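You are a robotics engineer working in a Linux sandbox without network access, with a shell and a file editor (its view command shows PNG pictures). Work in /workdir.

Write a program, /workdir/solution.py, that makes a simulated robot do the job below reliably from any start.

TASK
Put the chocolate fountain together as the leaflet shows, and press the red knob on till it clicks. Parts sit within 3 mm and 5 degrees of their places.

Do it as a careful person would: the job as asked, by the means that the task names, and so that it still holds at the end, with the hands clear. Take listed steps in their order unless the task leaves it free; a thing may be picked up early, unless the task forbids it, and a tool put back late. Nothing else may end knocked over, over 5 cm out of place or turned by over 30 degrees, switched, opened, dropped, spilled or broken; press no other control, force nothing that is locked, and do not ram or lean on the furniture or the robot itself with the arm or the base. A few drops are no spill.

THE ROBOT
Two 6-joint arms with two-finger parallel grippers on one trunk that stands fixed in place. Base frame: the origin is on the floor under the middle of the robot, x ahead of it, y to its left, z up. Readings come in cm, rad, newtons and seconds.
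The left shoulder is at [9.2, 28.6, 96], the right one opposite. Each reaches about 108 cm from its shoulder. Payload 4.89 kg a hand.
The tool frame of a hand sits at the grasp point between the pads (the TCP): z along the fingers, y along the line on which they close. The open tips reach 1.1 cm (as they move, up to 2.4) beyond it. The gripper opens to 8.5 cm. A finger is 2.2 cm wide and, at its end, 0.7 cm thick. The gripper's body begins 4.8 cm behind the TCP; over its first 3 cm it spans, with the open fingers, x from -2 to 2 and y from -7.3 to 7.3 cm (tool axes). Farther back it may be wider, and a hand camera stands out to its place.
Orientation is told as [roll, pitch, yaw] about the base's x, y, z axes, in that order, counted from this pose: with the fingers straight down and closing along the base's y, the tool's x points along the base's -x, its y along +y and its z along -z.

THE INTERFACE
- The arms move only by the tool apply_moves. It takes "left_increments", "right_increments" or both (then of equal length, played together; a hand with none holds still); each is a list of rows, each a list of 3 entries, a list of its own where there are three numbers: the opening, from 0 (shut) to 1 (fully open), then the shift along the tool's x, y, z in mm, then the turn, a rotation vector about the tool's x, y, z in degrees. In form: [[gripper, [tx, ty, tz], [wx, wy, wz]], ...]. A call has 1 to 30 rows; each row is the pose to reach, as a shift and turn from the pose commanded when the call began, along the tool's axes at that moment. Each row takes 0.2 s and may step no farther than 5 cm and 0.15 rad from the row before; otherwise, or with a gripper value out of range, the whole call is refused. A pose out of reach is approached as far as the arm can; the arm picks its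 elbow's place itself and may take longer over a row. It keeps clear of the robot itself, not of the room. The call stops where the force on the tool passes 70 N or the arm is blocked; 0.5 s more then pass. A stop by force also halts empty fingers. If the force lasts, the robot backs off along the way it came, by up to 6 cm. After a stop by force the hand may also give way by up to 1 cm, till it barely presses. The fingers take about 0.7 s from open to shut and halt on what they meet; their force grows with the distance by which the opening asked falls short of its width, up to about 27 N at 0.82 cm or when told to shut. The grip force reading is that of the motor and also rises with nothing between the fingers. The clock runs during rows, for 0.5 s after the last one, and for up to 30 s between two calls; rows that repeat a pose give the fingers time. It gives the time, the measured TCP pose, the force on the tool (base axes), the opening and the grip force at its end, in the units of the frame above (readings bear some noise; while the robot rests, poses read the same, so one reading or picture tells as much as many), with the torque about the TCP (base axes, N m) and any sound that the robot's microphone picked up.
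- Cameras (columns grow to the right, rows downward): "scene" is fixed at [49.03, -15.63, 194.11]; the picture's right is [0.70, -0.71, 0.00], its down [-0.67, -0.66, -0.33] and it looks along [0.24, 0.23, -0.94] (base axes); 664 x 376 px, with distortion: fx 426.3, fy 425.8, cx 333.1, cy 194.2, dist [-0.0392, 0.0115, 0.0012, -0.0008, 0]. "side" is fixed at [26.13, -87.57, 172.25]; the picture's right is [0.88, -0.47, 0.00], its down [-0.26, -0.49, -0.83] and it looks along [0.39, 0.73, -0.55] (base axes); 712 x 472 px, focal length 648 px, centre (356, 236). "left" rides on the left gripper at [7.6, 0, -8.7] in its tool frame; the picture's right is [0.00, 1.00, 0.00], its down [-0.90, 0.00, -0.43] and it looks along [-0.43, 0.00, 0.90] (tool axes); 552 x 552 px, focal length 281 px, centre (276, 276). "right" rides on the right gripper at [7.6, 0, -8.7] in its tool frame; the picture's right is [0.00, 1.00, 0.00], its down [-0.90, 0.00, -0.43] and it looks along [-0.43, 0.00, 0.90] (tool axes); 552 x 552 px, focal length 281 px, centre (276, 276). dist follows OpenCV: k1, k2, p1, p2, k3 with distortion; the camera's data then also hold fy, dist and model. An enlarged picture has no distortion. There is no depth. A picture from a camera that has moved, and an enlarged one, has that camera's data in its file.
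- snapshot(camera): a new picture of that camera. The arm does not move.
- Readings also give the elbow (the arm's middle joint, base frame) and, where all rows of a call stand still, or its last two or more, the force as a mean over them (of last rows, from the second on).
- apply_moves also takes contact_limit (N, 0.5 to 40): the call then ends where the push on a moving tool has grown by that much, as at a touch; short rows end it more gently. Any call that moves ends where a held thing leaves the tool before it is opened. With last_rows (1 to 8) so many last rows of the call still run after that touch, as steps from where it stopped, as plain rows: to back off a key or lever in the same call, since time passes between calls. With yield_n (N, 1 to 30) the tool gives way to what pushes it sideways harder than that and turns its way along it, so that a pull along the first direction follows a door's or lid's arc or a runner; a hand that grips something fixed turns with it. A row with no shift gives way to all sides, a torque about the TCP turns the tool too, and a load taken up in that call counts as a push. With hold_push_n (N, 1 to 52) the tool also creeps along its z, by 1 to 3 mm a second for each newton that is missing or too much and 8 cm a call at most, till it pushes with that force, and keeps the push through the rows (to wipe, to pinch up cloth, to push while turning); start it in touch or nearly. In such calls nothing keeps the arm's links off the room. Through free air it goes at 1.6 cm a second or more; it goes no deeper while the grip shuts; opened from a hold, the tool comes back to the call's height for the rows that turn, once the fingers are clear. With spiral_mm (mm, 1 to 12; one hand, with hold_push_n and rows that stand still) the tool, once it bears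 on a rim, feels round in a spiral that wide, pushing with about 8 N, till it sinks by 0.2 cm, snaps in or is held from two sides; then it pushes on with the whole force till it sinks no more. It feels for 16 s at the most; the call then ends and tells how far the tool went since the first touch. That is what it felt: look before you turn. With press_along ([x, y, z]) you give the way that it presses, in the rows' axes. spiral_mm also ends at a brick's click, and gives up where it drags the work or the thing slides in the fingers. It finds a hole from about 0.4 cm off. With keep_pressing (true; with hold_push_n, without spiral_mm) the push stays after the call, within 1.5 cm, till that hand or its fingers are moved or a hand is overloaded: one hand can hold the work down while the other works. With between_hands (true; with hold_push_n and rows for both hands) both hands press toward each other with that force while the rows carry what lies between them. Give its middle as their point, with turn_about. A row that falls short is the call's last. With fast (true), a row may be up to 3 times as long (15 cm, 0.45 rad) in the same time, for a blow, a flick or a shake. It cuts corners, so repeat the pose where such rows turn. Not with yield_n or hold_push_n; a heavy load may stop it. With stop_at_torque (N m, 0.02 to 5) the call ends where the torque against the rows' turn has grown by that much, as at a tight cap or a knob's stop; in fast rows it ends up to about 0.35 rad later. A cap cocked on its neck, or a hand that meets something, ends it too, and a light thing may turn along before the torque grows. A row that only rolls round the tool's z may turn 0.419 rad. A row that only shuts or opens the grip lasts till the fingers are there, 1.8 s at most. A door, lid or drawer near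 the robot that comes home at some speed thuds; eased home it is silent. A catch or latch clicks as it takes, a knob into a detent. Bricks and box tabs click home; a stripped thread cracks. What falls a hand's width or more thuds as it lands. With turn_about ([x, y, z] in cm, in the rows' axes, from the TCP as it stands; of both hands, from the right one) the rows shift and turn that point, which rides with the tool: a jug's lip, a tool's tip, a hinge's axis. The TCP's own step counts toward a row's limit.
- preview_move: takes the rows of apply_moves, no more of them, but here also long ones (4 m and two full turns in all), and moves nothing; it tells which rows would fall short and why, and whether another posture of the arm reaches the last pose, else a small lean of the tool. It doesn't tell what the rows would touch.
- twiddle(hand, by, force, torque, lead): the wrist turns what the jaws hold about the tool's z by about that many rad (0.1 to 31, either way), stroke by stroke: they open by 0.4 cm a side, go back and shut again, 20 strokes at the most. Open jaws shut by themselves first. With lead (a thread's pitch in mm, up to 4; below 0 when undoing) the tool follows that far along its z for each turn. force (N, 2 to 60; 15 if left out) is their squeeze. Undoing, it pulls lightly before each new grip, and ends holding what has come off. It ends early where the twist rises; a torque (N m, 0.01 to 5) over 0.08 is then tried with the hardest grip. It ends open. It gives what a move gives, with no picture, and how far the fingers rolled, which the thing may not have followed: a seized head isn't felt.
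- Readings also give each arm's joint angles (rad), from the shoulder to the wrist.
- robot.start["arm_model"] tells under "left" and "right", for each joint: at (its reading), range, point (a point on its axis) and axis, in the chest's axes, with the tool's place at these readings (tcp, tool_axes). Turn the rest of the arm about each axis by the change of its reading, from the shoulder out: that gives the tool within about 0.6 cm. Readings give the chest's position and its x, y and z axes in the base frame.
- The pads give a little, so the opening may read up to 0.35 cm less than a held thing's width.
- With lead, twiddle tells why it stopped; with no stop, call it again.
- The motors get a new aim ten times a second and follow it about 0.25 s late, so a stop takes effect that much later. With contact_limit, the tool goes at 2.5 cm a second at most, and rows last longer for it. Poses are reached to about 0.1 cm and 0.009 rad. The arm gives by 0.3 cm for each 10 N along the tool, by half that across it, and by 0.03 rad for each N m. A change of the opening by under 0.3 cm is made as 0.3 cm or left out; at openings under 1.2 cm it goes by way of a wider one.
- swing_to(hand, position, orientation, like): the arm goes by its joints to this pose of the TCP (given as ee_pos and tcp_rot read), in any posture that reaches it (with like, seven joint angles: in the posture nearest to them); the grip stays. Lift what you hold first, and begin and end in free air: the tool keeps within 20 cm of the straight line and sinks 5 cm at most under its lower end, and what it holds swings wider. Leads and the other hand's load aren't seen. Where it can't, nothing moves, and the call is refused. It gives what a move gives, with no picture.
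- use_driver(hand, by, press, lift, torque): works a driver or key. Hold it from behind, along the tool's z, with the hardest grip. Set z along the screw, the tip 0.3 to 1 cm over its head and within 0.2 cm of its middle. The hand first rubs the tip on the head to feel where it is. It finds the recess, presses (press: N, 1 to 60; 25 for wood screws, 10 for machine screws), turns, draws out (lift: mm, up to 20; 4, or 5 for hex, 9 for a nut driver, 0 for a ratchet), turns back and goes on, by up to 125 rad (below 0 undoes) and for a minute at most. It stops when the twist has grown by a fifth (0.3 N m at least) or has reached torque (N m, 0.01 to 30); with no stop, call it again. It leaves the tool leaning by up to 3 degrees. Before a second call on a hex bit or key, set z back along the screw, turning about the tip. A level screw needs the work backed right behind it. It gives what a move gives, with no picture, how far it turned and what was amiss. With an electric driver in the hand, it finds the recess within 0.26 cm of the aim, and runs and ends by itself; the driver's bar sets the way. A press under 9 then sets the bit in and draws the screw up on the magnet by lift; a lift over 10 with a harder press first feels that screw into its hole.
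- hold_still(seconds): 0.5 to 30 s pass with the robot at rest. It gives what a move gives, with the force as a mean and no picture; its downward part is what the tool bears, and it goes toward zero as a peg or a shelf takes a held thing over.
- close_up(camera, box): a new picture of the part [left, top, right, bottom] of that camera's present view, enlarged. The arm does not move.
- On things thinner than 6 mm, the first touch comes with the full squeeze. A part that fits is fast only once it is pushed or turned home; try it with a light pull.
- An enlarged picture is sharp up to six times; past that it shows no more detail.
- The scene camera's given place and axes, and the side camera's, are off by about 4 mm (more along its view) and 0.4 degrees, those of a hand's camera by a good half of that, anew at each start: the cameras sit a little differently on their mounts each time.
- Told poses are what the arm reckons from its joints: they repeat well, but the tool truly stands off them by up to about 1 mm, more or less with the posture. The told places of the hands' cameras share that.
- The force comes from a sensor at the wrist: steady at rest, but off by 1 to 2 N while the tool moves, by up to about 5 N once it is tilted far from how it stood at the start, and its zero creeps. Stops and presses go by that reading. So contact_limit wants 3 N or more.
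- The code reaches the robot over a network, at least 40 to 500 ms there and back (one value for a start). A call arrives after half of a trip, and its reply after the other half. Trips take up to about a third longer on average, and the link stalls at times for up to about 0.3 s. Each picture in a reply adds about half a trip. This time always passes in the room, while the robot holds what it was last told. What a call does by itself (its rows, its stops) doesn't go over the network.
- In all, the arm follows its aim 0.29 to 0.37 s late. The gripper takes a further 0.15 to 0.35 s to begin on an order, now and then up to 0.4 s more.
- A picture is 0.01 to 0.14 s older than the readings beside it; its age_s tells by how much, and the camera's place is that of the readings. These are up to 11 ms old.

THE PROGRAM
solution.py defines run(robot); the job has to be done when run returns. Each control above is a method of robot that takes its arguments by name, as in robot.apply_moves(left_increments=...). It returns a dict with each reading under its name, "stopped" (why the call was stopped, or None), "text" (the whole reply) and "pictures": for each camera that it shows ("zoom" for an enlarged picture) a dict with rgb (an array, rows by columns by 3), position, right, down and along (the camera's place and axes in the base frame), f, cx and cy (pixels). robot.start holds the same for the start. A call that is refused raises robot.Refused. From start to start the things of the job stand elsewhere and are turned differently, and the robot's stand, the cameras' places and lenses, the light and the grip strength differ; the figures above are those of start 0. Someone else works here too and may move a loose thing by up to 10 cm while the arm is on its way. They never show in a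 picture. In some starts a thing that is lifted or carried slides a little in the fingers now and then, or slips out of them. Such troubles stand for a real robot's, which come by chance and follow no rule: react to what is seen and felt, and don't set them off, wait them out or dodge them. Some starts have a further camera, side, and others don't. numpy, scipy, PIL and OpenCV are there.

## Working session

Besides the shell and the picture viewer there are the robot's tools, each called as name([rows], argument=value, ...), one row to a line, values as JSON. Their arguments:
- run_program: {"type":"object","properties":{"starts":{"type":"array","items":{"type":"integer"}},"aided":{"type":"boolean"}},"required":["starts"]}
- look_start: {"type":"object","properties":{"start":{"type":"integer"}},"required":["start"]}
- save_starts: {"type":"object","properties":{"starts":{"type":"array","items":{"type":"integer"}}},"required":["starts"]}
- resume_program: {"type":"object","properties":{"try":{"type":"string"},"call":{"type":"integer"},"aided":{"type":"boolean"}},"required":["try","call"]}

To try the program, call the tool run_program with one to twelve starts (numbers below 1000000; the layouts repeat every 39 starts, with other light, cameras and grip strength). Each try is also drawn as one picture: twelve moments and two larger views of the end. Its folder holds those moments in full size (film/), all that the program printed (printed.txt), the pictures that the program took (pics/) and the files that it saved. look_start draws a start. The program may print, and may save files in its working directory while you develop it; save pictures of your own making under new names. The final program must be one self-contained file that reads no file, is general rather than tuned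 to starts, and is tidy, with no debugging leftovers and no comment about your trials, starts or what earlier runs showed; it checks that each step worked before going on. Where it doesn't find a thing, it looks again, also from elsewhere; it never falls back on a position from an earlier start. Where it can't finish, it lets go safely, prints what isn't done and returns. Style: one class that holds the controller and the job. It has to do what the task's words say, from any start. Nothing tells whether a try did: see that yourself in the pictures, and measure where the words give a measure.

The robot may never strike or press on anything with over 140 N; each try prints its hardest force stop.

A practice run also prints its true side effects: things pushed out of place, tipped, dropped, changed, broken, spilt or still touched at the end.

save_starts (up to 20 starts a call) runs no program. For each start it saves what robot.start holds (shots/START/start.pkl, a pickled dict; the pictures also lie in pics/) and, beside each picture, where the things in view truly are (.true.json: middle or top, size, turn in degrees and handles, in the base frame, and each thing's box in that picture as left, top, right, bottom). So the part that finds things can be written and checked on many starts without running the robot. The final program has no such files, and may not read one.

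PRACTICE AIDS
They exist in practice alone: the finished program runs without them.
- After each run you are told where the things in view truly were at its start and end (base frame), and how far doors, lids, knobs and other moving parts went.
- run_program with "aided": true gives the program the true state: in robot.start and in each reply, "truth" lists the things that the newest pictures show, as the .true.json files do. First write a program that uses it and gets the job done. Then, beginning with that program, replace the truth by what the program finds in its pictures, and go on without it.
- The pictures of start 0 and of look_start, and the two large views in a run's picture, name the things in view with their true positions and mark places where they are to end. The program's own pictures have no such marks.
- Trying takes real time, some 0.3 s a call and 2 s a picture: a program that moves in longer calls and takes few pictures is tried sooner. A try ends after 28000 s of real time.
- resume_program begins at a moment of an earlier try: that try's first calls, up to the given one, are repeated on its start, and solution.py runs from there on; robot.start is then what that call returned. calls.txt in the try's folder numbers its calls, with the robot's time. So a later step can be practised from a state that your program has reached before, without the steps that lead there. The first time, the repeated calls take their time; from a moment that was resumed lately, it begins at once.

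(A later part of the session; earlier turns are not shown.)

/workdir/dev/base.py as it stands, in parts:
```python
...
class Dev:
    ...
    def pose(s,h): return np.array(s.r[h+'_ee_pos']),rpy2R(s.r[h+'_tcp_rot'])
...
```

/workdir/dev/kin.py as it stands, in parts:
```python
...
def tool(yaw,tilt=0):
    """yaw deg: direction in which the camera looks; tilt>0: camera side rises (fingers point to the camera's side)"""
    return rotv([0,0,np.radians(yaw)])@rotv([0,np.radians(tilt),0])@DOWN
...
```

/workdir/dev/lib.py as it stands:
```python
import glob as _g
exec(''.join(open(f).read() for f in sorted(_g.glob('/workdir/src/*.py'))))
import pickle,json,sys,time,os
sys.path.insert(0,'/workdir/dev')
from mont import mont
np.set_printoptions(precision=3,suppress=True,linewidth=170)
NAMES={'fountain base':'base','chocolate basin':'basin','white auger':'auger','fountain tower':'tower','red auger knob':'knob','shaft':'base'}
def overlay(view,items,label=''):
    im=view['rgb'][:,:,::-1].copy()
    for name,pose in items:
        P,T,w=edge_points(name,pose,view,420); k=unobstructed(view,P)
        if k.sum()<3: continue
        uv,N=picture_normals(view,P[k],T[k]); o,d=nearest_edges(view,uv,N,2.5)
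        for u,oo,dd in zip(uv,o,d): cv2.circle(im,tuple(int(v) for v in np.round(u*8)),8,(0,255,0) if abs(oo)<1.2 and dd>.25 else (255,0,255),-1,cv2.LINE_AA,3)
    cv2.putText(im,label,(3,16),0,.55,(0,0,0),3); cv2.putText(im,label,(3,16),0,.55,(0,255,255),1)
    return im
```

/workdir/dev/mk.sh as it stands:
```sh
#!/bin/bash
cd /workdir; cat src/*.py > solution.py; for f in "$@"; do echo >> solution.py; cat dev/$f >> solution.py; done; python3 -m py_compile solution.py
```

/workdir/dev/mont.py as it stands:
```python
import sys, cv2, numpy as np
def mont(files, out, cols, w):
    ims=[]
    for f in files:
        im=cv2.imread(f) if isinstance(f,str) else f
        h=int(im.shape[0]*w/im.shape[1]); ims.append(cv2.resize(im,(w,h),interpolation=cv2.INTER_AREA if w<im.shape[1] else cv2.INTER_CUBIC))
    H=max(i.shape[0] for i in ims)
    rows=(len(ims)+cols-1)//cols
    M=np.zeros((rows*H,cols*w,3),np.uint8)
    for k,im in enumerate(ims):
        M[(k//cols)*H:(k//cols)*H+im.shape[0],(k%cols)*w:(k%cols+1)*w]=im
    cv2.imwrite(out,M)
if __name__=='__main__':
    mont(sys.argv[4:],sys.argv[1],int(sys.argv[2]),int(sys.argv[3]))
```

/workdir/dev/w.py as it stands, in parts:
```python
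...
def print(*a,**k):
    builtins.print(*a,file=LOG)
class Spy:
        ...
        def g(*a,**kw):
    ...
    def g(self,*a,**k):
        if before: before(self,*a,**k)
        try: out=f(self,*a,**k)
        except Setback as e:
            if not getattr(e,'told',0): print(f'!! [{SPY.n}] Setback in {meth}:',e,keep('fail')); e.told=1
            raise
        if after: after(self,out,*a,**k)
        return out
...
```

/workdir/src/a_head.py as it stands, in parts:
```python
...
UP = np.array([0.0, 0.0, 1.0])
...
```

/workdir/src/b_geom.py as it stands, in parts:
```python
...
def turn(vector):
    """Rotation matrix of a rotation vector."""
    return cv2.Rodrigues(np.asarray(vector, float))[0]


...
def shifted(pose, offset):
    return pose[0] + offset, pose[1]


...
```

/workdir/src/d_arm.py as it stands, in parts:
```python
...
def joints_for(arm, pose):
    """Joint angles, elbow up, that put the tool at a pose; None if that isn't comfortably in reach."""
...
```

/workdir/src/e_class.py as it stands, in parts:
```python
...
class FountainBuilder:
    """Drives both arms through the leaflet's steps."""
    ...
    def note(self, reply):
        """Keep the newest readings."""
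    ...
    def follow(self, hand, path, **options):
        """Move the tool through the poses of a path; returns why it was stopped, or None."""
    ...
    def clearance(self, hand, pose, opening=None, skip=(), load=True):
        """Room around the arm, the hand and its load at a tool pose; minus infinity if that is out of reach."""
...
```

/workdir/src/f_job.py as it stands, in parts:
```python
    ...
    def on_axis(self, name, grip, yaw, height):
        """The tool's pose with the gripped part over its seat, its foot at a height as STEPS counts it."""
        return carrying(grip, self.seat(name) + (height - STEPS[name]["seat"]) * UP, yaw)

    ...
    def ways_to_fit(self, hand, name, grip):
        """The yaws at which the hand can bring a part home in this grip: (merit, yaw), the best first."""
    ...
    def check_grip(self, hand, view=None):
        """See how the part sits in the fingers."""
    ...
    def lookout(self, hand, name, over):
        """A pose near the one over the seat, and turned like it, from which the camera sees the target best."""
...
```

run_program(starts=[0,15], aided=true)

```text
start 0: the program ran to its end; ended at 601 s after 290 calls; force stops 0; side effects: none; picture: runs/013_start0/film.png
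truly, at the start (base frame, cm): fountain base middle [68.4, 14.1, 95.7], turned 80.0 degrees; chocolate basin middle [75.2, 43.8, 92.8], turned -2.0 degrees; white auger middle [82.0, 26.5, 99.2], turned -90.0 degrees; fountain tower middle [73.0, 27.7, 97.9], turned -140.0 degrees; large tier middle [74.7, -15.4, 92.9], turned 93.0 degrees; medium tier middle [60.0, -3.5, 92.9], turned 24.0 degrees; small tier middle [77.7, -1.5, 92.9], turned -14.0 degrees; crown cup middle [59.1, -20.4, 92.6], turned -13.0 degrees; red auger knob middle [63.4, 48.6, 92.4], turned -30.0 degrees
truly, at the end (base frame, cm): fountain base middle [68.4, 14.1, 95.7], turned 80.0 degrees; chocolate basin middle [68.1, 14.1, 98.0], turned 28.0 degrees; white auger middle [68.1, 14.1, 105.4], turned -102.0 degrees; fountain tower middle [68.1, 14.2, 103.5], turned 179.0 degrees; large tier middle [68.1, 14.2, 101.3], turned 108.0 degrees; medium tier middle [68.1, 14.2, 104.3], turned -36.0 degrees; small tier middle [68.1, 14.2, 107.1], turned 0.0 degrees; crown cup middle [68.1, 14.1, 110.4], turned -134.0 degrees; red auger knob middle [68.2, 14.1, 113.4], turned 134.0 degrees
truly, parts that move: kitchen scale tare button slides from 0 (shut) to 2 (open) mm: -0 at the start, -0 to -0 on the way, -0 at the end; top baking drawer slides from 0 (shut) to 380 (open) mm: 0 at the start, 0 to 0 on the way, 0 at the end; hob minus key slides from 0 (shut) to 2 (open) mm: -0 at the start, -0 to -0 on the way, -0 at the end; second baking drawer slides from 0 (shut) to 380 (open) mm: 0 at the start, 0 to 0 on the way, 0 at the end; back right ring key slides from 0 (shut) to 2 (open) mm: -0 at the start, -0 to -0 on the way, -0 at the end; dial turns from 0 (shut) to 355 (open) degrees: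 0 at the start, 0 to 0 on the way, 0 at the end

start 15: the program ran to its end; ended at 609 s after 256 calls; force stops 0; side effects: none; picture: runs/013_start15/film.png
truly, at the start (base frame, cm): fountain base middle [62.5, 1.7, 95.7], turned -90.0 degrees; chocolate basin middle [71.0, 30.0, 92.8], turned -90.0 degrees; white auger middle [77.0, 16.5, 99.2], turned -90.0 degrees; fountain tower middle [56.8, 23.9, 97.9], turned -25.0 degrees; large tier middle [72.0, -31.4, 92.9], turned -161.0 degrees; medium tier middle [60.0, -12.0, 92.9], turned -90.0 degrees; small tier middle [76.0, -8.1, 92.9], turned 91.0 degrees; crown cup middle [52.1, -22.7, 92.6], turned -137.0 degrees; red auger knob middle [58.2, 38.3, 92.4], turned -112.0 degrees; pastry board middle [67.5, 3.0, 91.7], turned -90.0 degrees
truly, at the end (base frame, cm): fountain base middle [62.5, 1.7, 95.7], turned -90.0 degrees; chocolate basin middle [62.8, 1.6, 98.0], turned 15.0 degrees; white auger middle [62.8, 1.7, 105.4], turned -105.0 degrees; fountain tower middle [62.8, 1.6, 103.5], turned 50.0 degrees; large tier middle [62.8, 1.6, 101.3], turned 168.0 degrees; medium tier middle [62.8, 1.6, 104.3], turned -120.0 degrees; small tier middle [62.8, 1.6, 107.1], turned 91.0 degrees; crown cup middle [62.8, 1.6, 110.4], turned 178.0 degrees; red auger knob middle [62.9, 1.7, 113.4], turned -82.0 degrees
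truly, parts that move: kitchen scale tare button slides from 0 (shut) to 2 (open) mm: -0 at the start, -0 to -0 on the way, -0 at the end; top baking drawer slides from 0 (shut) to 380 (open) mm: 0 at the start, 0 to 0 on the way, 0 at the end; hob power key slides from 0 (shut) to 2 (open) mm: -0 at the start, -0 to -0 on the way, -0 at the end; hob plus key slides from 0 (shut) to 2 (open) mm: -0 at the start, -0 to -0 on the way, -0 at the end; second baking drawer slides from 0 (shut) to 380 (open) mm: 0 at the start, 0 to 0 on the way, 0 at the end; dial turns from 0 (shut) to 355 (open) degrees: 0 at the start, 0 to 0 on the way, 0 at the end; hob minus key slides from 0 (shut) to 2 (open) mm: -0 at the start, -0 to -0 on the way, -0 at the end
```

```bash
cd /workdir; cat runs/013_start0/log.txt | cut -c1-170
```

```text
  survey [73.25 12.5  91.4 ] bas [ 0.6 -0.2 -0.3] bas [ 1.1 -0.1 -0.5] aug [ 0.8 -0.4  0. ] tow [ 0.8 -0.4 -0. ] lar [ 0.8 -0.3 -0.1] med [ 0.9 -0.2 -0.2] sma [ 0.8 -0.3 
== [6] t7 take basin
  ways 152 [(5.4, 'left', 90, 0, 0.0), (5.4, 'left', -90, 0, 0.0)]
  see #1 basin m0.87 s0.96 foot [75.53 43.72 91.05] lean 0.3 err [ 0.33 -0.09 -0.33] ttilt 0
  see #2 basin m0.94 s0.94 foot [75.25 43.52 90.97] lean 0.3 err [ 0.05 -0.27 -0.41] ttilt 0
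  see #3 basin m0.44 s0.98 foot [75.11 44.15 91.37] lean 0.2 err [-0.09  0.35 -0.01] ttilt 0
  see #4 basin m0.90 s0.94 foot [75.26 43.9  90.94] lean 0.3 err [ 0.06  0.09 -0.44] ttilt 0
  see #5 basin m0.96 s0.95 foot [75.39 43.58 90.99] lean 0.1 err [ 0.19 -0.22 -0.39] ttilt 0
  solve_mount spread 0.035 [75.22 43.83 91.52] err [0.02 0.02 0.14] ttilt 0
  mount left [ 7.8   0.14 -9.23] [-4.29 -0.02  9.03]
  see #6 basin m0.94 s0.92 foot [75.2  43.79 91.52] lean 0.2 err [ 0.01 -0.01  0.14] ttilt 0
   [20] left n8 d29.6 pos [75.14 43.81 94.05] F [0.5 0.3 0. ] gap 7.73  
  see #7 basin m0.89 s0.48 foot [75.21 43.82 91.55] lean 0.2 err [0.01 0.01 0.17] ttilt 0
  grip #8 basin m0.85 s0.47 foot [75.19 43.8  95.08] lean 0.3 err [-0.01 -0.01  0.1 ] ttilt 0 in tool [0.07 0.   2.48] [-0. -0. -1.]
== [26] t73 fit basin left
  see #9 base m0.79 s0.95 foot [68.11 14.02 91.38] lean 0.0 err [-0.29 -0.09 -0.02] ttilt 0
  grip #10 basin m0.88 s0.48 foot [ 61.02  21.91 102.19] lean 0.4 err [0.02 0.01 0.11] ttilt 0 in tool [0.09 0.   2.51] [-0.01 -0.   -1.  ]
   [31] left n10 d45.6 pos [ 68.04  14.04 100.45] F [ 0.3 -0.2 -1.4] gap 5.6  
  grip #11 basin m0.88 s0.46 foot [68.07 13.99 97.94] lean 0.1 err [-0.03 -0.01  0.06] ttilt 0 in tool [0.08 0.   2.51] [-0.01 -0.   -1.  ]
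  see #12 base m0.77 s0.47 foot [68.11 14.08 91.48] lean 0.0 err [-0.29 -0.03  0.08] ttilt 0
   [39] left n10 d9.0 pos [68.06 14.11 99.58] F [ 0.1 -0.1 -1.5] gap 5.6  
   [40] left n1 d0.9 pos [68.09 14.12 99.52] F [ 0.4  0.2 -1.3] gap 5.6  
   [41] left n8 d5.8 pos [68.11 14.12 99.21] F [0.5 0.6 0.4] gap 5.6 stopped in row 8 (left hand): the force on the tool changed  
  grip #13 basin m0.91 s0.39 foot [68.15 14.06 96.7 ] lean 0.2 err [ 0.04 -0.04  0.02] ttilt 0 in tool [0.09 0.01 2.51] [-0.01 -0.   -1.  ]
  see #14 basin m0.93 s0.66 foot [68.1  14.09 96.71] lean 0.0 err [ 0.   -0.01  0.13] ttilt 0
== [45] t107 take auger
  ways 53 [(9.5, 'left', 15, -45, 0.0), (9.5, 'left', -30, -45, 0.0)]
  see #15 auger m0.78 s1.00 foot [81.87 26.5  91.54] lean 0.5 err [-0.06 -0.01  0.14] ttilt 0
   [49] left n8 d29.6 pos [ 81.08  26.32 106.26] F [ 1.  -1.4 -0.6] gap 3.25  
  see #16 auger m0.79 s1.00 foot [81.83 26.5  91.54] lean 0.3 err [-0.13 -0.02  0.14] ttilt 0
  grip #17 auger m0.81 s0.91 foot [81.8  26.53 95.1 ] lean 0.3 err [-0.17 -0.01  0.2 ] ttilt 0 in tool [ 9.75 -0.01 10.93] [-0.71  0.   -0.71]
== [58] t135 fit auger left
  see #18 base m0.72 s0.80 foot [68.16 14.18 91.32] lean 0.1 err [-0.24  0.07 -0.08] ttilt 0
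  grip #19 auger m0.74 s0.91 foot [ 60.04  10.06 102.33] lean 0.6 err [-0.08  0.04  0.13] ttilt 0 in tool [ 9.94  0.04 11.03] [-0.71 -0.   -0.7 ]
   [63] left n5 d20.8 pos [ 67.22  14.17 115.2 ] F [ 0.4 -0.7 -0.7] gap 1.2  
  grip #20 auger m0.76 s0.91 foot [ 68.14  14.22 100.38] lean 0.2 err [-0.15 -0.01  0.18] ttilt 0 in tool [ 9.94  0.05 11.02] [-0.72 -0.   -0.7 ]
  see #21 base m0.74 s0.49 foot [68.06 14.13 91.39] lean 0.0 err [-0.34  0.03 -0.01] ttilt 0
   [71] left n10 d9.0 pos [ 67.07  14.15 114.23] F [ 0.2 -1.5 -0.8] gap 1.2  
   [72] left n6 d15.2 pos [ 67.14  14.09 112.74] F [-0.5 -0.9 -0.6] gap 1.2  
   [73] left n8 d5.8 pos [ 67.09  14.1  112.54] F [ 0.9 -0.7  0.2] gap 1.2 stopped in row 7 (left hand): the force on the tool changed  
  grip #22 auger m0.73 s0.91 foot [67.99 14.15 97.72] lean 0.4 err [-0.07  0.02  0.12] ttilt 0 in tool [ 9.98  0.04 10.99] [-0.72 -0.   -0.69]
  see #23 auger m0.73 s1.00 foot [68.   14.16 97.72] lean 0.6 err [-0.03  0.03  0.12] ttilt 0
== [77] t169 take tower
  ways 72 [(8.1, 'left', 15, -45, 0.0), (8.1, 'left', 0, -45, 0.0)]
  see #24 tower m0.75 s1.00 foot [73.07 27.81 91.46] lean 0.7 err [0.01 0.05 0.06] ttilt 0
   [81] left n8 d30.4 pos [ 72.14  27.51 103.97] F [ 0.5 -0.4 -0.3] gap 5.6  
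  see #25 tower m0.73 s1.00 foot [72.92 27.73 91.46] lean 0.4 err [-0.11 -0.01  0.06] ttilt 0
   [85] left n8 d35.0 pos [ 72.12  27.45 107.56] F [ 0.4 -0.1 -0.9] gap 2.52 stopped in row 8 (left hand): the held thing left the tool;  
!! [86] Setback in check_grip: the tower isn't in the fingers as it should be #26 tower m0.26 s0.87 foot [72.74 27.91 94.68] lean 0.9 err [-0.35  0.17  3.27] ttilt 0
== [86] t190 recover
  survey [73.25 12.75 91.4 ] bas [-0.3  0.  -0. ] lar [ 0.8 -0.2 -0.1] med [ 0.9 -0.2 -0.2] sma [ 0.8 -0.3 -0.1] cro [ 0.8 -0.2 -0. ] kno [ 1.  -0.5 -0. ]
== [92] t196 fit tower left
  see #27 basin m0.84 s0.70 foot [68.08 14.19 96.54] lean 0.1 err [-0.02  0.09 -0.04] ttilt 0
!! [95] Setback in check_grip: the tower isn't in the fingers as it should be #28 tower m0.16 s0.68 foot [ 59.92  25.98 115.41] lean 0.7 err [-13.08  -1.65  24.01] ttilt 
== [95] t207 recover
  survey [73.25 12.75 91.4 ] bas [-0.3  0.1 -0.1] lar [ 0.8 -0.2 -0.1] med [ 0.9 -0.2 -0.2] sma [ 0.8 -0.3 -0.1] cro [ 0.8 -0.2 -0. ] kno [ 1.  -0.5 -0.1] tow [ 0.8 -0.4 
== [102] t215 take tower
  ways 72 [(8.1, 'left', 15, -45, 0.0), (8.1, 'left', 0, -45, 0.0)]
  see #29 tower m0.77 s1.00 foot [73.1  27.83 91.44] lean 0.6 err [0.06 0.07 0.04] ttilt 0
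   [106] left n8 d30.4 pos [ 72.16  27.5  104.  ] F [ 0.1 -0.4 -0.2] gap 5.63  
  see #30 tower m0.71 s1.00 foot [73.01 27.73 91.46] lean 0.4 err [-0.02 -0.    0.06] ttilt 0
  grip #31 tower m0.73 s0.96 foot [73.01 27.78 94.99] lean 0.3 err [-0.12 -0.03  0.09] ttilt 0 in tool [ 8.31 -0.07  9.44] [-0.71  0.01 -0.71]
== [110] t239 fit tower left
  see #32 basin m0.84 s0.65 foot [68.15 14.19 96.57] lean 0.1 err [ 0.05  0.09 -0.01] ttilt 0
  grip #33 tower m0.65 s0.96 foot [ 60.08  22.13 115.55] lean 0.3 err [-0.06  0.02  0.05] ttilt 0 in tool [ 8.31 -0.06  9.46] [-0.71  0.01 -0.71]
   [115] left n12 d55.3 pos [ 67.4   14.61 122.67] F [ 0.8 -0.8 -0.9] gap 3.56  
  grip #34 tower m0.64 s0.96 foot [ 68.13  14.24 110.11] lean 0.1 err [-0.07  0.02  0.11] ttilt 0 in tool [ 8.31 -0.06  9.46] [-0.71  0.01 -0.71]
  see #35 basin m0.90 s0.34 foot [68.09 14.22 96.61] lean 0.1 err [-0.01  0.12  0.03] ttilt 0
   [123] left n10 d9.0 pos [ 67.35  14.65 121.72] F [ 0.4 -0.5 -1.3] gap 3.56  
   [124] left n20 d96.0 pos [ 67.3   14.6  112.14] F [ 0.  -0.8 -0.8] gap 3.56  
  grip #36 tower m0.62 s0.94 foot [67.98 14.22 99.58] lean 0.3 err [-0.1   0.01  0.08] ttilt 1 in tool [ 8.32 -0.07  9.44] [-0.71  0.01 -0.7 ]
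  see #37 basin m0.95 s0.59 foot [68.06 14.19 96.66] lean 0.2 err [-0.04  0.09  0.08] ttilt 0
   [132] left n10 d9.0 pos [ 67.34  14.6  111.23] F [ 0.  -0.5 -0.7] gap 3.56  
   [133] left n5 d14.1 pos [ 67.37  14.57 109.92] F [ 0.5 -0.6 -1.2] gap 3.56  
   [134] left n9 d6.5 pos [ 67.34  14.56 109.63] F [ 1.  -1.   0.5] gap 3.56 stopped in row 7 (left hand): the force on the tool changed  
  grip #38 tower m0.56 s0.84 foot [68.   14.22 97.04] lean 0.8 err [-0.02  0.07  0.04] ttilt 1 in tool [ 8.38 -0.05  9.42] [-0.72  0.01 -0.7 ]
  see #39 tower m0.73 s0.85 foot [67.98 14.21 97.06] lean 0.1 err [-0.02  0.    0.06] ttilt 0
== [138] t291 take large tier
  ways 27 [(6.3, 'right', -120, 55, 0.0), (6.3, 'right', -75, 55, 0.0)]
  see #40 large tier m0.96 s1.00 foot [ 74.97 -15.49  91.18] lean 0.2 err [ 0.26 -0.09 -0.22] ttilt 0
  see #41 large tier m0.95 s1.00 foot [ 74.84 -15.17  91.13] lean 0.1 err [ 0.14  0.23 -0.27] ttilt 0
  see #42 large tier m0.89 s1.00 foot [ 75.03 -15.51  91.29] lean 0.3 err [ 0.32 -0.11 -0.11] ttilt 0
  see #43 large tier m0.86 s1.00 foot [ 74.65 -15.6   91.09] lean 0.3 err [-0.05 -0.19 -0.31] ttilt 0
  see #44 large tier m0.95 s0.98 foot [ 74.59 -15.31  91.  ] lean 0.5 err [-0.1  0.1 -0.4] ttilt 0
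  solve_mount spread 0.018 [ 74.67 -15.4   91.38] err [-0.03  0.   -0.02] ttilt 0
  mount right [ 7.68  0.09 -9.02] [-4.27 -0.    9.04]
  see #45 large tier m0.89 s0.97 foot [ 74.63 -15.37  91.35] lean 0.3 err [-0.07  0.04 -0.05] ttilt 0
   [153] right n8 d30.1 pos [ 74.29 -16.09  95.3 ] F [0.3 0.3 1.6] gap 7.11  
  see #46 large tier m0.94 s0.83 foot [ 74.64 -15.36  91.42] lean 0.2 err [-0.05  0.04  0.02] ttilt 0
  grip #47 large tier m0.89 s0.78 foot [ 74.64 -15.34  94.91] lean 0.2 err [-0.06  0.07  0.01] ttilt 0 in tool [-2.78 -0.    2.82] [ 0.82 -0.   -0.57]
== [158] t336 fit large tier right
  see #48 tower m0.80 s0.81 foot [68.   14.15 97.02] lean 0.1 err [ 0.   -0.06  0.02] ttilt 0
  grip #49 large tier m0.84 s0.77 foot [ 68.01  10.22 115.5 ] lean 2.8 err [-0.    0.05  0.  ] ttilt 3 in tool [-3.04 -0.01  3.01] [ 0.79  0.   -0.61]
   [163] right n26 d127.7 pos [ 67.84  13.71 107.36] F [-0.1  0.7  1.2] gap 5.01  
  grip #50 large tier m0.80 s0.37 foot [ 67.99  14.22 103.1 ] lean 0.2 err [-0.02  0.02 -0.  ] ttilt 0 in tool [-3.04 -0.01  3.03] [ 0.79  0.   -0.61]
  see #51 tower m0.55 s0.63 foot [68.04 14.24 96.93] lean 0.1 err [ 0.03  0.04 -0.07] ttilt 0
   [171] right n10 d9.0 pos [ 67.93  13.71 106.28] F [0.2 0.4 1. ] gap 5.01  
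   [172] right n8 d21.6 pos [ 67.87  13.65 104.1 ] F [-0.2  0.7  0.3] gap 5.01  
   [173] right n7 d5.3 pos [ 67.88  13.65 104.06] F [0.5 0.6 2. ] gap 5.01 stopped in row 5 (right hand): the force on the tool changed 
  grip #52 large tier m0.75 s0.31 foot [68.03 14.19 99.78] lean 0.7 err [-0.08  0.07 -0.02] ttilt 0 in tool [-3.04 -0.02  3.07] [ 0.78  0.   -0.62]
  see #53 large tier m0.90 s0.49 foot [68.02 14.14 99.8 ] lean 0.1 err [-0.08 -0.06  0.  ] ttilt 0
== [177] t374 take medium tier
  ways 69 [(7.4, 'right', -45, 55, 0.0), (7.2, 'right', -120, 55, 0.0)]
  see #54 medium tier m0.95 s1.00 foot [59.96 -3.51 91.36] lean 0.2 err [-0.04 -0.01 -0.04] ttilt 0
   [181] right n8 d30.4 pos [60.57 -4.09 95.27] F [-0.4 -0.5  0.5] gap 6.75  
  see #55 medium tier m0.98 s0.87 foot [59.98 -3.48 91.4 ] lean 0.2 err [-0.02  0.02  0.  ] ttilt 0
  grip #56 medium tier m0.96 s0.80 foot [59.92 -3.52 94.91] lean 0.1 err [-0.08 -0.01  0.01] ttilt 0 in tool [-2.69 -0.01  2.93] [ 0.82  0.   -0.57]
== [185] t389 fit medium tier right
  see #57 tower m0.86 s0.58 foot [68.01 14.14 97.06] lean 0.1 err [-0.09 -0.06  0.06] ttilt 0
  grip #58 medium tier m0.89 s0.80 foot [ 68.01  10.35 115.69] lean 0.2 err [-0.09  0.05 -0.01] ttilt 0 in tool [-2.69 -0.02  2.92] [ 0.82  0.   -0.57]
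   [190] right n20 d98.3 pos [ 67.78  13.29 109.89] F [-0.2  0.7  1.3] gap 4.73  
  grip #59 medium tier m0.85 s0.51 foot [ 68.01  14.13 106.  ] lean 0.2 err [-0.1   0.03  0.  ] ttilt 0 in tool [-2.7  -0.02  2.93] [ 0.82  0.   -0.57]
  see #60 tower m0.63 s0.48 foot [68.08 14.27 96.9 ] lean 0.1 err [-0.02  0.06 -0.1 ] ttilt 0
   [198] right n10 d9.0 pos [ 67.86  13.4  108.74] F [-0.1  0.5  1.5] gap 4.73  
   [199] right n7 d20.2 pos [ 67.88  13.41 106.74] F [ 0.3 -0.3  1.4] gap 4.73  
   [200] right n8 d5.7 pos [ 67.86  13.38 106.7 ] F [0.8 0.2 2.6] gap 4.73 stopped in row 5 (right hand): the force on the tool changed 
  grip #61 medium tier m0.80 s0.32 foot [ 68.09  14.21 102.81] lean 0.3 err [-0.01  0.01  0.01] ttilt 0 in tool [-2.71 -0.01  2.92] [ 0.82  0.   -0.57]
  see #62 medium tier m0.90 s0.54 foot [ 68.07  14.2  102.81] lean 0.0 err [-0.03 -0.    0.01] ttilt 0
== [204] t426 take small tier
  ways 36 [(7.6, 'right', -120, 50, 0.0), (7.4, 'right', -105, 50, 0.0)]
  see #63 small tier m0.95 s1.00 foot [77.66 -1.49 91.36] lean 0.2 err [-0.04  0.01 -0.04] ttilt 0
   [208] right n8 d29.7 pos [77.25 -2.15 95.47] F [1.  0.5 1.7] gap 6.27  
  see #64 small tier m0.92 s0.97 foot [77.67 -1.49 91.4 ] lean 0.2 err [-0.03  0.01 -0.  ] ttilt 0
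  grip #65 small tier m0.97 s0.85 foot [77.67 -1.46 94.96] lean 0.1 err [-0.03  0.04 -0.04] ttilt 0 in tool [-2.59  0.    3.25] [ 0.77 -0.   -0.64]
== [213] t446 fit small tier right
  see #66 tower m0.78 s0.49 foot [68.06 14.17 97.  ] lean 0.1 err [-0.04 -0.04 -0.  ] ttilt 0
  grip #67 small tier m0.93 s0.85 foot [ 60.11   6.16 115.77] lean 0.3 err [ 0.   -0.05  0.07] ttilt 0 in tool [-2.59  0.    3.25] [ 0.77 -0.   -0.64]
   [218] right n14 d68.2 pos [ 67.89  13.33 112.97] F [0.  0.  1.6] gap 4.28  
  grip #68 small tier m0.86 s0.85 foot [ 68.11  14.1  108.89] lean 0.3 err [-0.09  0.01 -0.01] ttilt 0 in tool [-2.59  0.    3.26] [ 0.77 -0.   -0.64]
  see #69 tower m0.82 s0.32 foot [68.08 14.22 97.04] lean 0.1 err [-0.03  0.01  0.04] ttilt 0
   [226] right n10 d9.0 pos [ 67.8   13.37 112.05] F [-0.1 -0.3  1.4] gap 4.28  
   [227] right n8 d21.2 pos [ 67.81  13.41 109.89] F [0.1 0.8 1.5] gap 4.28  
   [228] right n7 d5.1 pos [ 67.76  13.38 109.68] F [-0.4  0.9  2.5] gap 4.28 stopped in row 7 (right hand): the force on the tool changed 
  grip #70 small tier m0.80 s0.37 foot [ 68.    14.17 105.62] lean 0.4 err [-0.11 -0.03  0.02] ttilt 0 in tool [-2.59  0.    3.24] [ 0.77 -0.   -0.64]
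  see #71 small tier m0.90 s0.56 foot [ 67.99  14.16 105.6 ] lean 0.1 err [-0.11 -0.04 -0.  ] ttilt 0
== [232] t480 take crown cup
  ways 147 [(7.0, 'right', 30, 42, 0.0), (7.0, 'right', 45, 42, 0.0)]
  see #72 crown cup m0.98 s1.00 foot [ 59.1  -20.37  91.4 ] lean 0.2 err [ 0.    0.03 -0.  ] ttilt 0
   [236] right n8 d30.3 pos [ 59.56 -20.08  94.  ] F [ 0.  -0.1 -0.8] gap 7.56  
  see #73 crown cup m0.98 s1.00 foot [ 59.1  -20.37  91.4 ] lean 0.1 err [0.   0.03 0.  ] ttilt 0
  grip #74 crown cup m0.97 s0.93 foot [ 59.06 -20.38  94.87] lean 0.2 err [-0.05  0.02 -0.03] ttilt 0 in tool [-1.32  0.01  2.31] [ 0.67 -0.   -0.74]
== [240] t497 fit crown cup right
  see #75 tower m0.93 s0.51 foot [68.08 14.21 97.05] lean 0.1 err [-0.03 -0.01  0.05] ttilt 0
  grip #76 crown cup m0.90 s0.92 foot [ 68.05  14.2  115.78] lean 3.8 err [-0.03  0.02 -0.02] ttilt 5 in tool [-1.39 -0.02  2.39] [ 0.63  0.01 -0.78]
   [246] right n11 d54.2 pos [ 68.03  13.74 113.18] F [1.3 0.8 0.2] gap 5.4  
  grip #77 crown cup m0.92 s0.92 foot [ 68.04  14.17 110.45] lean 0.6 err [-0.06  0.06  0.05] ttilt 1 in tool [-1.38 -0.02  2.4 ] [ 0.62  0.01 -0.79]
  see #78 tower m0.25 s0.25 foot [68.2  14.34 97.18] lean 0.1 err [0.09 0.13 0.18] ttilt 0
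   [254] right n10 d9.0 pos [ 68.07  13.7  112.15] F [-0.3  0.5 -0.2] gap 5.4  
   [255] right n1 d0.7 pos [ 68.07  13.71 112.14] F [-0.2  0.5 -0.1] gap 5.4  
   [256] right n8 d6.1 pos [ 68.05  13.74 111.94] F [0.8 1.2 1.8] gap 5.4 stopped in row 6 (right hand): the force on the tool changed 
  grip #79 crown cup m0.87 s0.92 foot [ 68.08  14.16 109.2 ] lean 0.7 err [-0.03  0.05  0.  ] ttilt 0 in tool [-1.37 -0.01  2.41] [ 0.61  0.01 -0.79]
  see #80 crown cup m0.95 s1.00 foot [ 68.05  14.11 109.18] lean 0.2 err [-0.05  0.02 -0.02] ttilt 0
== [260] t536 take knob
  ways 173 [(6.1, 'left', 45, 0, 0.0), (6.1, 'left', 30, 0, 0.0)]
  see #81 knob m0.97 s1.00 foot [63.39 48.61 91.48] lean 0.4 err [-0.01  0.    0.08] ttilt 0
   [265] left n8 d29.5 pos [63.36 48.62 94.33] F [-0.2  0.1  0.4] gap 4.03  
  see #82 knob m0.97 s1.00 foot [63.38 48.61 91.5 ] lean 0.3 err [-0.02  0.01  0.1 ] ttilt 0
  grip #83 knob m0.95 s0.81 foot [63.37 48.61 94.98] lean 0.5 err [-0.04 -0.    0.08] ttilt 0 in tool [-0.01  0.01  2.85] [ 0. -0. -1.]
== [269] t559 fit knob left
  see #84 auger m0.74 s0.94 foot [68.04 14.09 97.82] lean 0.6 err [ 0.02 -0.    0.22] ttilt 0
  grip #85 knob m0.93 s0.81 foot [ 60.21  10.12 115.89] lean 0.2 err [0.01 0.02 0.09] ttilt 1 in tool [0.01 0.01 2.83] [ 0. -0. -1.]
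   [275] left n5 d20.4 pos [ 68.12  13.99 116.7 ] F [0.1 0.5 0. ] gap 1.96  
  grip #86 knob m0.92 s0.81 foot [ 68.11  13.97 113.86] lean 0.4 err [ 0.02 -0.02  0.16] ttilt 0 in tool [-0.01  0.01  2.84] [ 0. -0. -1.]
  see #87 auger m0.67 s0.41 foot [68.12 14.15 97.94] lean 0.5 err [0.09 0.05 0.34] ttilt 0
   [283] left n10 d9.0 pos [ 68.29  14.02 115.82] F [ 0.2  0.2 -0.2] gap 1.96  
   [284] left n1 d1.3 pos [ 68.29  14.05 115.72] F [0.2 0.3 0.2] gap 1.96  
   [285] left n8 d5.8 pos [ 68.23  14.05 115.38] F [-0.3  0.1  1.5] gap 1.96 stopped in row 8 (left hand): the force on the tool changed  
  grip #88 knob m0.93 s0.81 foot [ 68.24  14.06 112.54] lean 0.2 err [ 0.04 -0.04  0.04] ttilt 1 in tool [-0.    0.01  2.84] [ 0. -0. -1.]
  see #89 knob m0.95 s1.00 foot [ 68.2   14.09 112.56] lean 0.2 err [ 0.   -0.    0.16] ttilt 0
end 290 t 601.3 cpu 101
```

```bash
cd /workdir && grep -E '^(==|!!|end)|stopped|mount|ways' runs/013_start15/log.txt | cut -c1-150; python3 dev/mont.py /tmp/m.png 4 400 runs/013_start0/ov/{003,021,038,051,060,078,087,089}.jpg
```

```text
== [6] t8 take basin
  ways 169 [(5.6, 'left', 0, 0, 0.0), (5.6, 'left', 15, 0, 0.0)]
  solve_mount spread 0.033 [71.   30.09 91.47] err [0.   0.09 0.09] ttilt 0
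  mount left [ 7.49  0.   -9.05] [-4.32 -0.03  9.02]
== [24] t80 fit basin left
   [38] left n7 d5.5 pos [62.85  1.8  99.17] F [ 0.9 -0.3  1.3] gap 5.6 stopped in row 6 (left hand): the force on the tool changed  
== [42] t119 take auger
  ways 84 [(9.5, 'left', 0, -45, 0.0), (9.5, 'left', -15, -45, 0.0)]
== [50] t139 fit auger left
   [65] left n7 d5.2 pos [ 61.94   1.99 112.48] F [-0.3  1.1  0.9] gap 1.23 stopped in row 5 (left hand): the force on the tool changed  
== [69] t180 take tower
  ways 121 [(8.0, 'left', -90, -45, 0.0), (8.0, 'left', -105, -45, 0.0)]
== [78] t202 fit tower left
   [102] left n7 d5.4 pos [ 62.19   1.96 109.64] F [-0.1  0.4  0.7] gap 3.61 stopped in row 6 (left hand): the force on the tool changed  
== [106] t263 take large tier
  ways 30 [(6.4, 'right', -75, 55, 0.0), (6.1, 'right', -60, 55, 0.0)]
  solve_mount spread 0.013 [ 72.01 -31.42  91.39] err [ 0.01 -0.02 -0.01] ttilt 0
  mount right [ 7.47 -0.08 -8.54] [-4.31 -0.01  9.03]
== [125] t311 fit large tier right
   [139] right n7 d5.3 pos [ 62.61   0.89 103.78] F [1.9 2.9 1.6] gap 5.07 stopped in row 5 (right hand): the force on the tool changed 
== [143] t352 take medium tier
  ways 44 [(6.8, 'right', -75, 48, 0.0), (6.8, 'right', -105, 48, 0.0)]
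== [152] t371 fit medium tier right
!! [152] Setback in travel: no free way for the right hand 
== [152] t371 recover
== [158] t381 fit medium tier right
   [173] right n7 d5.4 pos [ 62.62   0.91 106.92] F [0.6 2.1 1.8] gap 4.68 stopped in row 4 (right hand): the force on the tool changed 
== [177] t429 take small tier
  ways 20 [(7.3, 'right', -105, 50, 0.0), (7.2, 'right', -90, 50, 0.0)]
== [186] t451 fit small tier right
   [197] right n7 d5.4 pos [ 62.56   0.83 109.74] F [0.7 2.6 1.6] gap 4.28 stopped in row 7 (right hand): the force on the tool changed 
== [201] t480 take crown cup
  ways 160 [(7.0, 'right', -15, 42, 0.0), (7.0, 'right', -30, 42, 0.0)]
== [209] t501 fit crown cup right
   [223] right n7 d5.4 pos [ 63.05   1.15 111.87] F [1.6 1.7 1.8] gap 5.57 stopped in row 7 (right hand): the force on the tool changed 
== [227] t539 take knob
  ways 177 [(5.9, 'left', -105, -15, 0.0), (5.9, 'left', -90, -15, 0.0)]
== [236] t565 fit knob left
   [251] left n8 d5.8 pos [ 62.91   1.95 115.35] F [ 0.  -0.8  0.8] gap 1.96 stopped in row 8 (left hand): the force on the tool changed  
end 256 t 608.9 cpu 90
```

View /tmp/m.png

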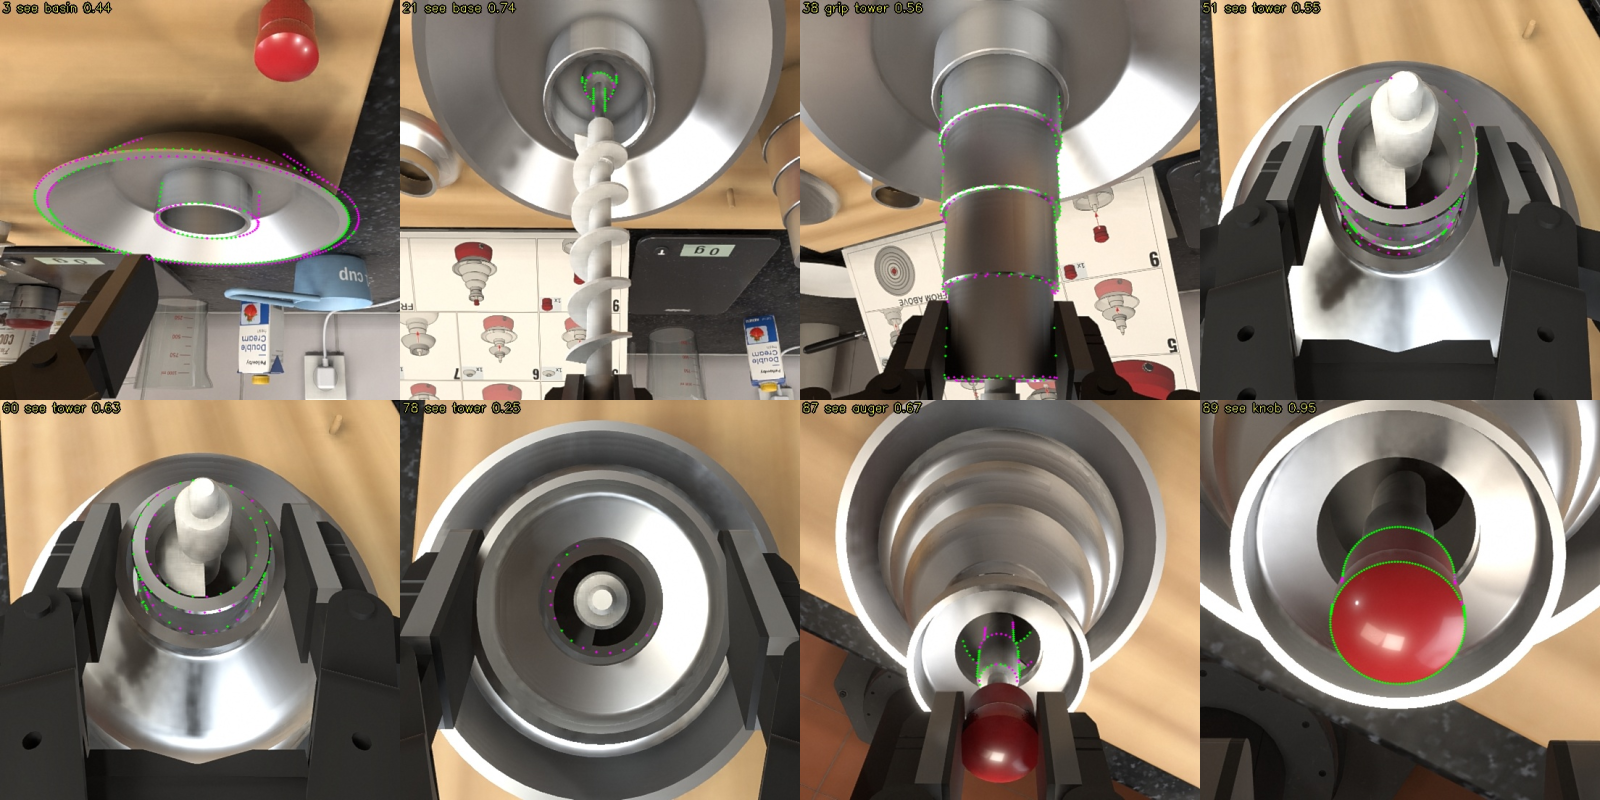

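```bash
cd /workdir && cat > dev/x1.py <<'EOF'
def EXPERIMENT(b):
    h='left'; r=b.robot
    for k in range(12):
        rep=b.note(r.apply_moves(left_increments=[[0,[0,0,1],[0,0,0]]]*3))
        print(k,rep['left_ee_pos'],rep.get('left_mean force'),rep['stopped'],[l for l in rep['text'].splitlines() if not l.startswith(('left','right','chest','time'))],[x for x in rep if not x.startswith(('left','right','chest','time'))])
        if rep['left_wrist_force'][2]>28: break
    b.check_grip(h)
    b.follow(h,[shifted(b.tool[h],UP*z) for z in (.2,.4,.6,.7,.7,.7)]); print(b.reading['left_ee_pos'],b.reading['left_wrist_force'])
    b.check_grip(h)
    for k in range(5):
        rep=b.note(r.apply_moves(left_increments=[[0,[0,0,-1],[0,0,0]]]*3))
        print(k,rep['left_ee_pos'],rep.get('left_mean force'),rep['stopped'],[l for l in rep['text'].splitlines() if not l.startswith(('left','right','chest','time'))])
    b.check_grip(h)
EOF
echo /workdir/runs/013_start0/state_269.pkl > dev/RESUME; dev/mk.sh w.py x1.py
```

```text
(no output)
```

resume_program(try="013_start0", call=285, aided=true)

```text
start 0: the program ran to its end; ended at 618 s after 21 calls; force stops 0; side effects: fountain knob is still touched; picture: runs/014_start0/film.png
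truly, at the start (base frame, cm): fountain base middle [68.4, 14.1, 95.7], turned 80.0 degrees; chocolate basin middle [75.2, 43.8, 92.8], turned -2.0 degrees; white auger middle [82.0, 26.5, 99.2], turned -90.0 degrees; fountain tower middle [73.0, 27.7, 97.9], turned -140.0 degrees; large tier middle [74.7, -15.4, 92.9], turned 93.0 degrees; medium tier middle [60.0, -3.5, 92.9], turned 24.0 degrees; small tier middle [77.7, -1.5, 92.9], turned -14.0 degrees; crown cup middle [59.1, -20.4, 92.6], turned -13.0 degrees; red auger knob middle [63.4, 48.6, 92.4], turned -30.0 degrees
truly, at the end (base frame, cm): fountain base middle [68.4, 14.1, 95.7], turned 80.0 degrees; chocolate basin middle [68.1, 14.1, 98.0], turned 28.0 degrees; white auger middle [68.1, 14.1, 105.5], turned -103.0 degrees; fountain tower middle [68.1, 14.2, 103.5], turned 179.0 degrees; large tier middle [68.1, 14.2, 101.3], turned 108.0 degrees; medium tier middle [68.1, 14.2, 104.3], turned -36.0 degrees; small tier middle [68.1, 14.2, 107.1], turned 0.0 degrees; crown cup middle [68.1, 14.1, 110.4], turned -134.0 degrees; red auger knob middle [68.2, 14.1, 113.4], turned 135.0 degrees; pastry board middle [72.5, 13.0, 91.7], turned -90.0 degrees; kitchen scale tare button middle [91.4, 21.5, 91.9], slid to -0.0 (shut 0.0, open 0.2); leaflet middle [99.5, -3.5, 103.3], turned -90.0 degrees; kitchen scale middle [100.0, 27.0, 90.9], turned -90.0 degrees
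truly, parts that move: kitchen scale tare button slides from 0 (shut) to 2 (open) mm: -0 at the start, -0 to -0 on the way, -0 at the end; top baking drawer slides from 0 (shut) to 380 (open) mm: 0 at the start, 0 to 0 on the way, 0 at the end; hob minus key slides from 0 (shut) to 2 (open) mm: -0 at the start, -0 to -0 on the way, -0 at the end; second baking drawer slides from 0 (shut) to 380 (open) mm: 0 at the start, 0 to 0 on the way, 0 at the end; back right ring key slides from 0 (shut) to 2 (open) mm: -0 at the start, -0 to -0 on the way, -0 at the end; dial turns from 0 (shut) to 355 (open) degrees: 0 at the start, 0 to 0 on the way, 0 at the end
```

```bash
cd /workdir; cat runs/014_start0/log.txt | cut -c1-250
```

```text
0 [68.23, 14.04, 115.38] [-0.31, 0.23, 2.68] None [] ['stopped', 'text', 'truth', 'pictures']
1 [68.21, 14.04, 115.38] [-0.37, 0.25, 4.88] None [] ['stopped', 'text', 'truth', 'pictures']
2 [68.19, 14.04, 115.37] [-0.34, 0.3, 6.72] None [] ['stopped', 'text', 'truth', 'pictures']
3 [68.16, 14.04, 115.37] [-0.21, 0.26, 8.26] None [] ['stopped', 'text', 'truth', 'pictures']
4 [68.22, 14.1, 115.35] [-0.37, 0.01, 10.05] None [] ['stopped', 'text', 'truth', 'pictures']
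5 [68.2, 14.09, 115.35] [-0.45, 0.06, 12.05] None [] ['stopped', 'text', 'truth', 'pictures']
6 [68.19, 14.09, 115.34] [-0.29, 0.12, 13.81] None [] ['stopped', 'text', 'truth', 'pictures']
   [277] left n3 d1.0 pos [ 68.15  14.08 115.25] F [-1.   0.1 14. ] gap 1.96  ['heard: snap']
7 [68.15, 14.08, 115.25] [-0.58, 0.31, 14.32] None ['heard: snap'] ['stopped', 'text', 'heard', 'truth', 'pictures']
8 [68.18, 14.03, 115.25] [-0.83, 0.74, 15.7] None [] ['stopped', 'text', 'truth', 'pictures']
9 [68.2, 14.09, 115.25] [-1.15, 0.46, 17.95] None [] ['stopped', 'text', 'truth', 'pictures']
10 [68.17, 14.09, 115.25] [-0.94, 0.49, 19.73] None [] ['stopped', 'text', 'truth', 'pictures']
11 [68.21, 14.02, 115.24] [-1.13, 0.67, 21.53] None [] ['stopped', 'text', 'truth', 'pictures']
  grip #1 knob m0.93 s0.81 foot [ 68.22  14.01 112.41] lean 0.2 err [0.02 0.01 0.11] ttilt 0 in tool [-0.01 -0.    2.83] [ 0.01  0.   -1.  ]
[68.2, 14.06, 115.24] [-0.7, 0.7, 8.0]
  grip #2 knob m0.92 s0.81 foot [ 68.2   14.05 112.41] lean 0.5 err [ 0.01 -0.05  0.11] ttilt 0 in tool [-0.01 -0.    2.83] [ 0.01  0.   -1.  ]
0 [68.19, 14.06, 115.24] [-0.72, 0.05, 5.99] None []
1 [68.19, 14.05, 115.25] [-0.6, 0.0, 4.04] None []
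2 [68.19, 14.05, 115.25] [-0.47, 0.0, 2.31] None []
3 [68.19, 14.05, 115.25] [-0.45, -0.12, 0.16] None []
4 [68.18, 14.04, 115.32] [-0.71, 0.04, -0.56] None []
  grip #3 knob m0.91 s0.80 foot [ 68.17  14.03 112.49] lean 0.5 err [-0.02 -0.07  0.09] ttilt 0 in tool [-0.01 -0.    2.83] [ 0.01  0.   -1.  ]
end 290 t 617.9 cpu 1
```

```bash
cd /workdir && cat >> dev/lib.py <<'EOF'
def load_state(f):
    st,n=pickle.load(open(f,'rb')); b=FountainBuilder.__new__(FountainBuilder); b.__dict__.update(st); b.robot=None; return b
def yt(pose):
    yaw=np.arctan2(-pose[1][0,1],pose[1][1,1]); z=turn(-yaw*UP)@pose[1][:,2]
    return round(np.degrees(yaw)),round(np.degrees(np.arctan2(-z[0],-z[2])))
EOF
cat > /tmp/a.py <<'EOF'
exec(open('/workdir/dev/lib.py').read())
b=load_state('runs/013_start15/state_152.pkl'); h='right'; n='medium tier'
ways=b.ways_to_fit(h,n,b.held[h][1]); print(ways)
over=b.on_axis(n,b.held[h][1],ways[0][1],18.8); g=b.lookout(h,n,over)
print(b.tool[h][0],yt(b.tool[h]),b.clearance(h,b.tool[h]),g[0],yt(g),b.clearance(h,g),joints_for(b.arms[h],g),joints_for(b.arms[h],b.tool[h]))
for r in (1,2,3,4,6,8,12,16,20): print(r,b.clearance(h,shifted(b.tool[h],r*UP)),b.clearance(h,shifted(g,r*UP)))
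t=time.time()
for i in range(100): b.clearance(h,g)
print(time.time()-t, b.arms[h]['limits'])
EOF
python3 /tmp/a.py; cat runs/013_start0/calls.txt | awk '{d=$2-p; p=$2; t[$4]+=d; n[$4]++} END{for(k in t) print k,n[k],t[k]}'
```

```text
[(np.float64(2.95), -105), (np.float64(2.9035270323275206), -60), (np.float64(2.7329459443130895), -90), (np.float64(2.694276532155095), -75), (np.float64(2.58095345295406), -120), (np.float64(2.066195981683454), -180), (np.float64(1.8275788832867272), 165), (np.float64(1.4707926219852352), -135), (np.float64(1.3095810900242961), 150), (np.float64(1.160780110367309), 120), (np.float64(1.1484822332479196), -45), (np.float64(1.117112447968693), 135), (np.float64(1.0394197312107023), -165)]
[ 60.21 -12.67  98.96] (-75, 48) 2.2337437100559105 [ 62.614   0.922 119.909] (-105, 48) 4.5561999854388295 [0.223 0.207 1.518 2.2   0.852 2.238] [-0.024  0.341  1.702  1.735  0.778  1.154]
1 2.5133849165168445 5.551921039909298
2 1.9364675298172567 6.421669588821192
3 1.231465358167459 7.3422244213457954
4 0.7158431221748456 8.293100884357846
6 1.4758172482873766 10.235777207934769
8 3.435834157543463 12.20206261491343
12 6.917283964545954 16.163737585174786
16 7.260766034882123 20.142924183265386
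20 8.604908445904345 24.12954017778177
0.4080963134765625 [[-2.887  2.887]
 [-1.578  1.875]
 [ 0.3    2.6  ]
 [ 0.4    4.1  ]
 [ 0.3    2.45 ]
 [-2.974  2.974]]
apply_moves 189 579.8
close_up 101 21.5
```

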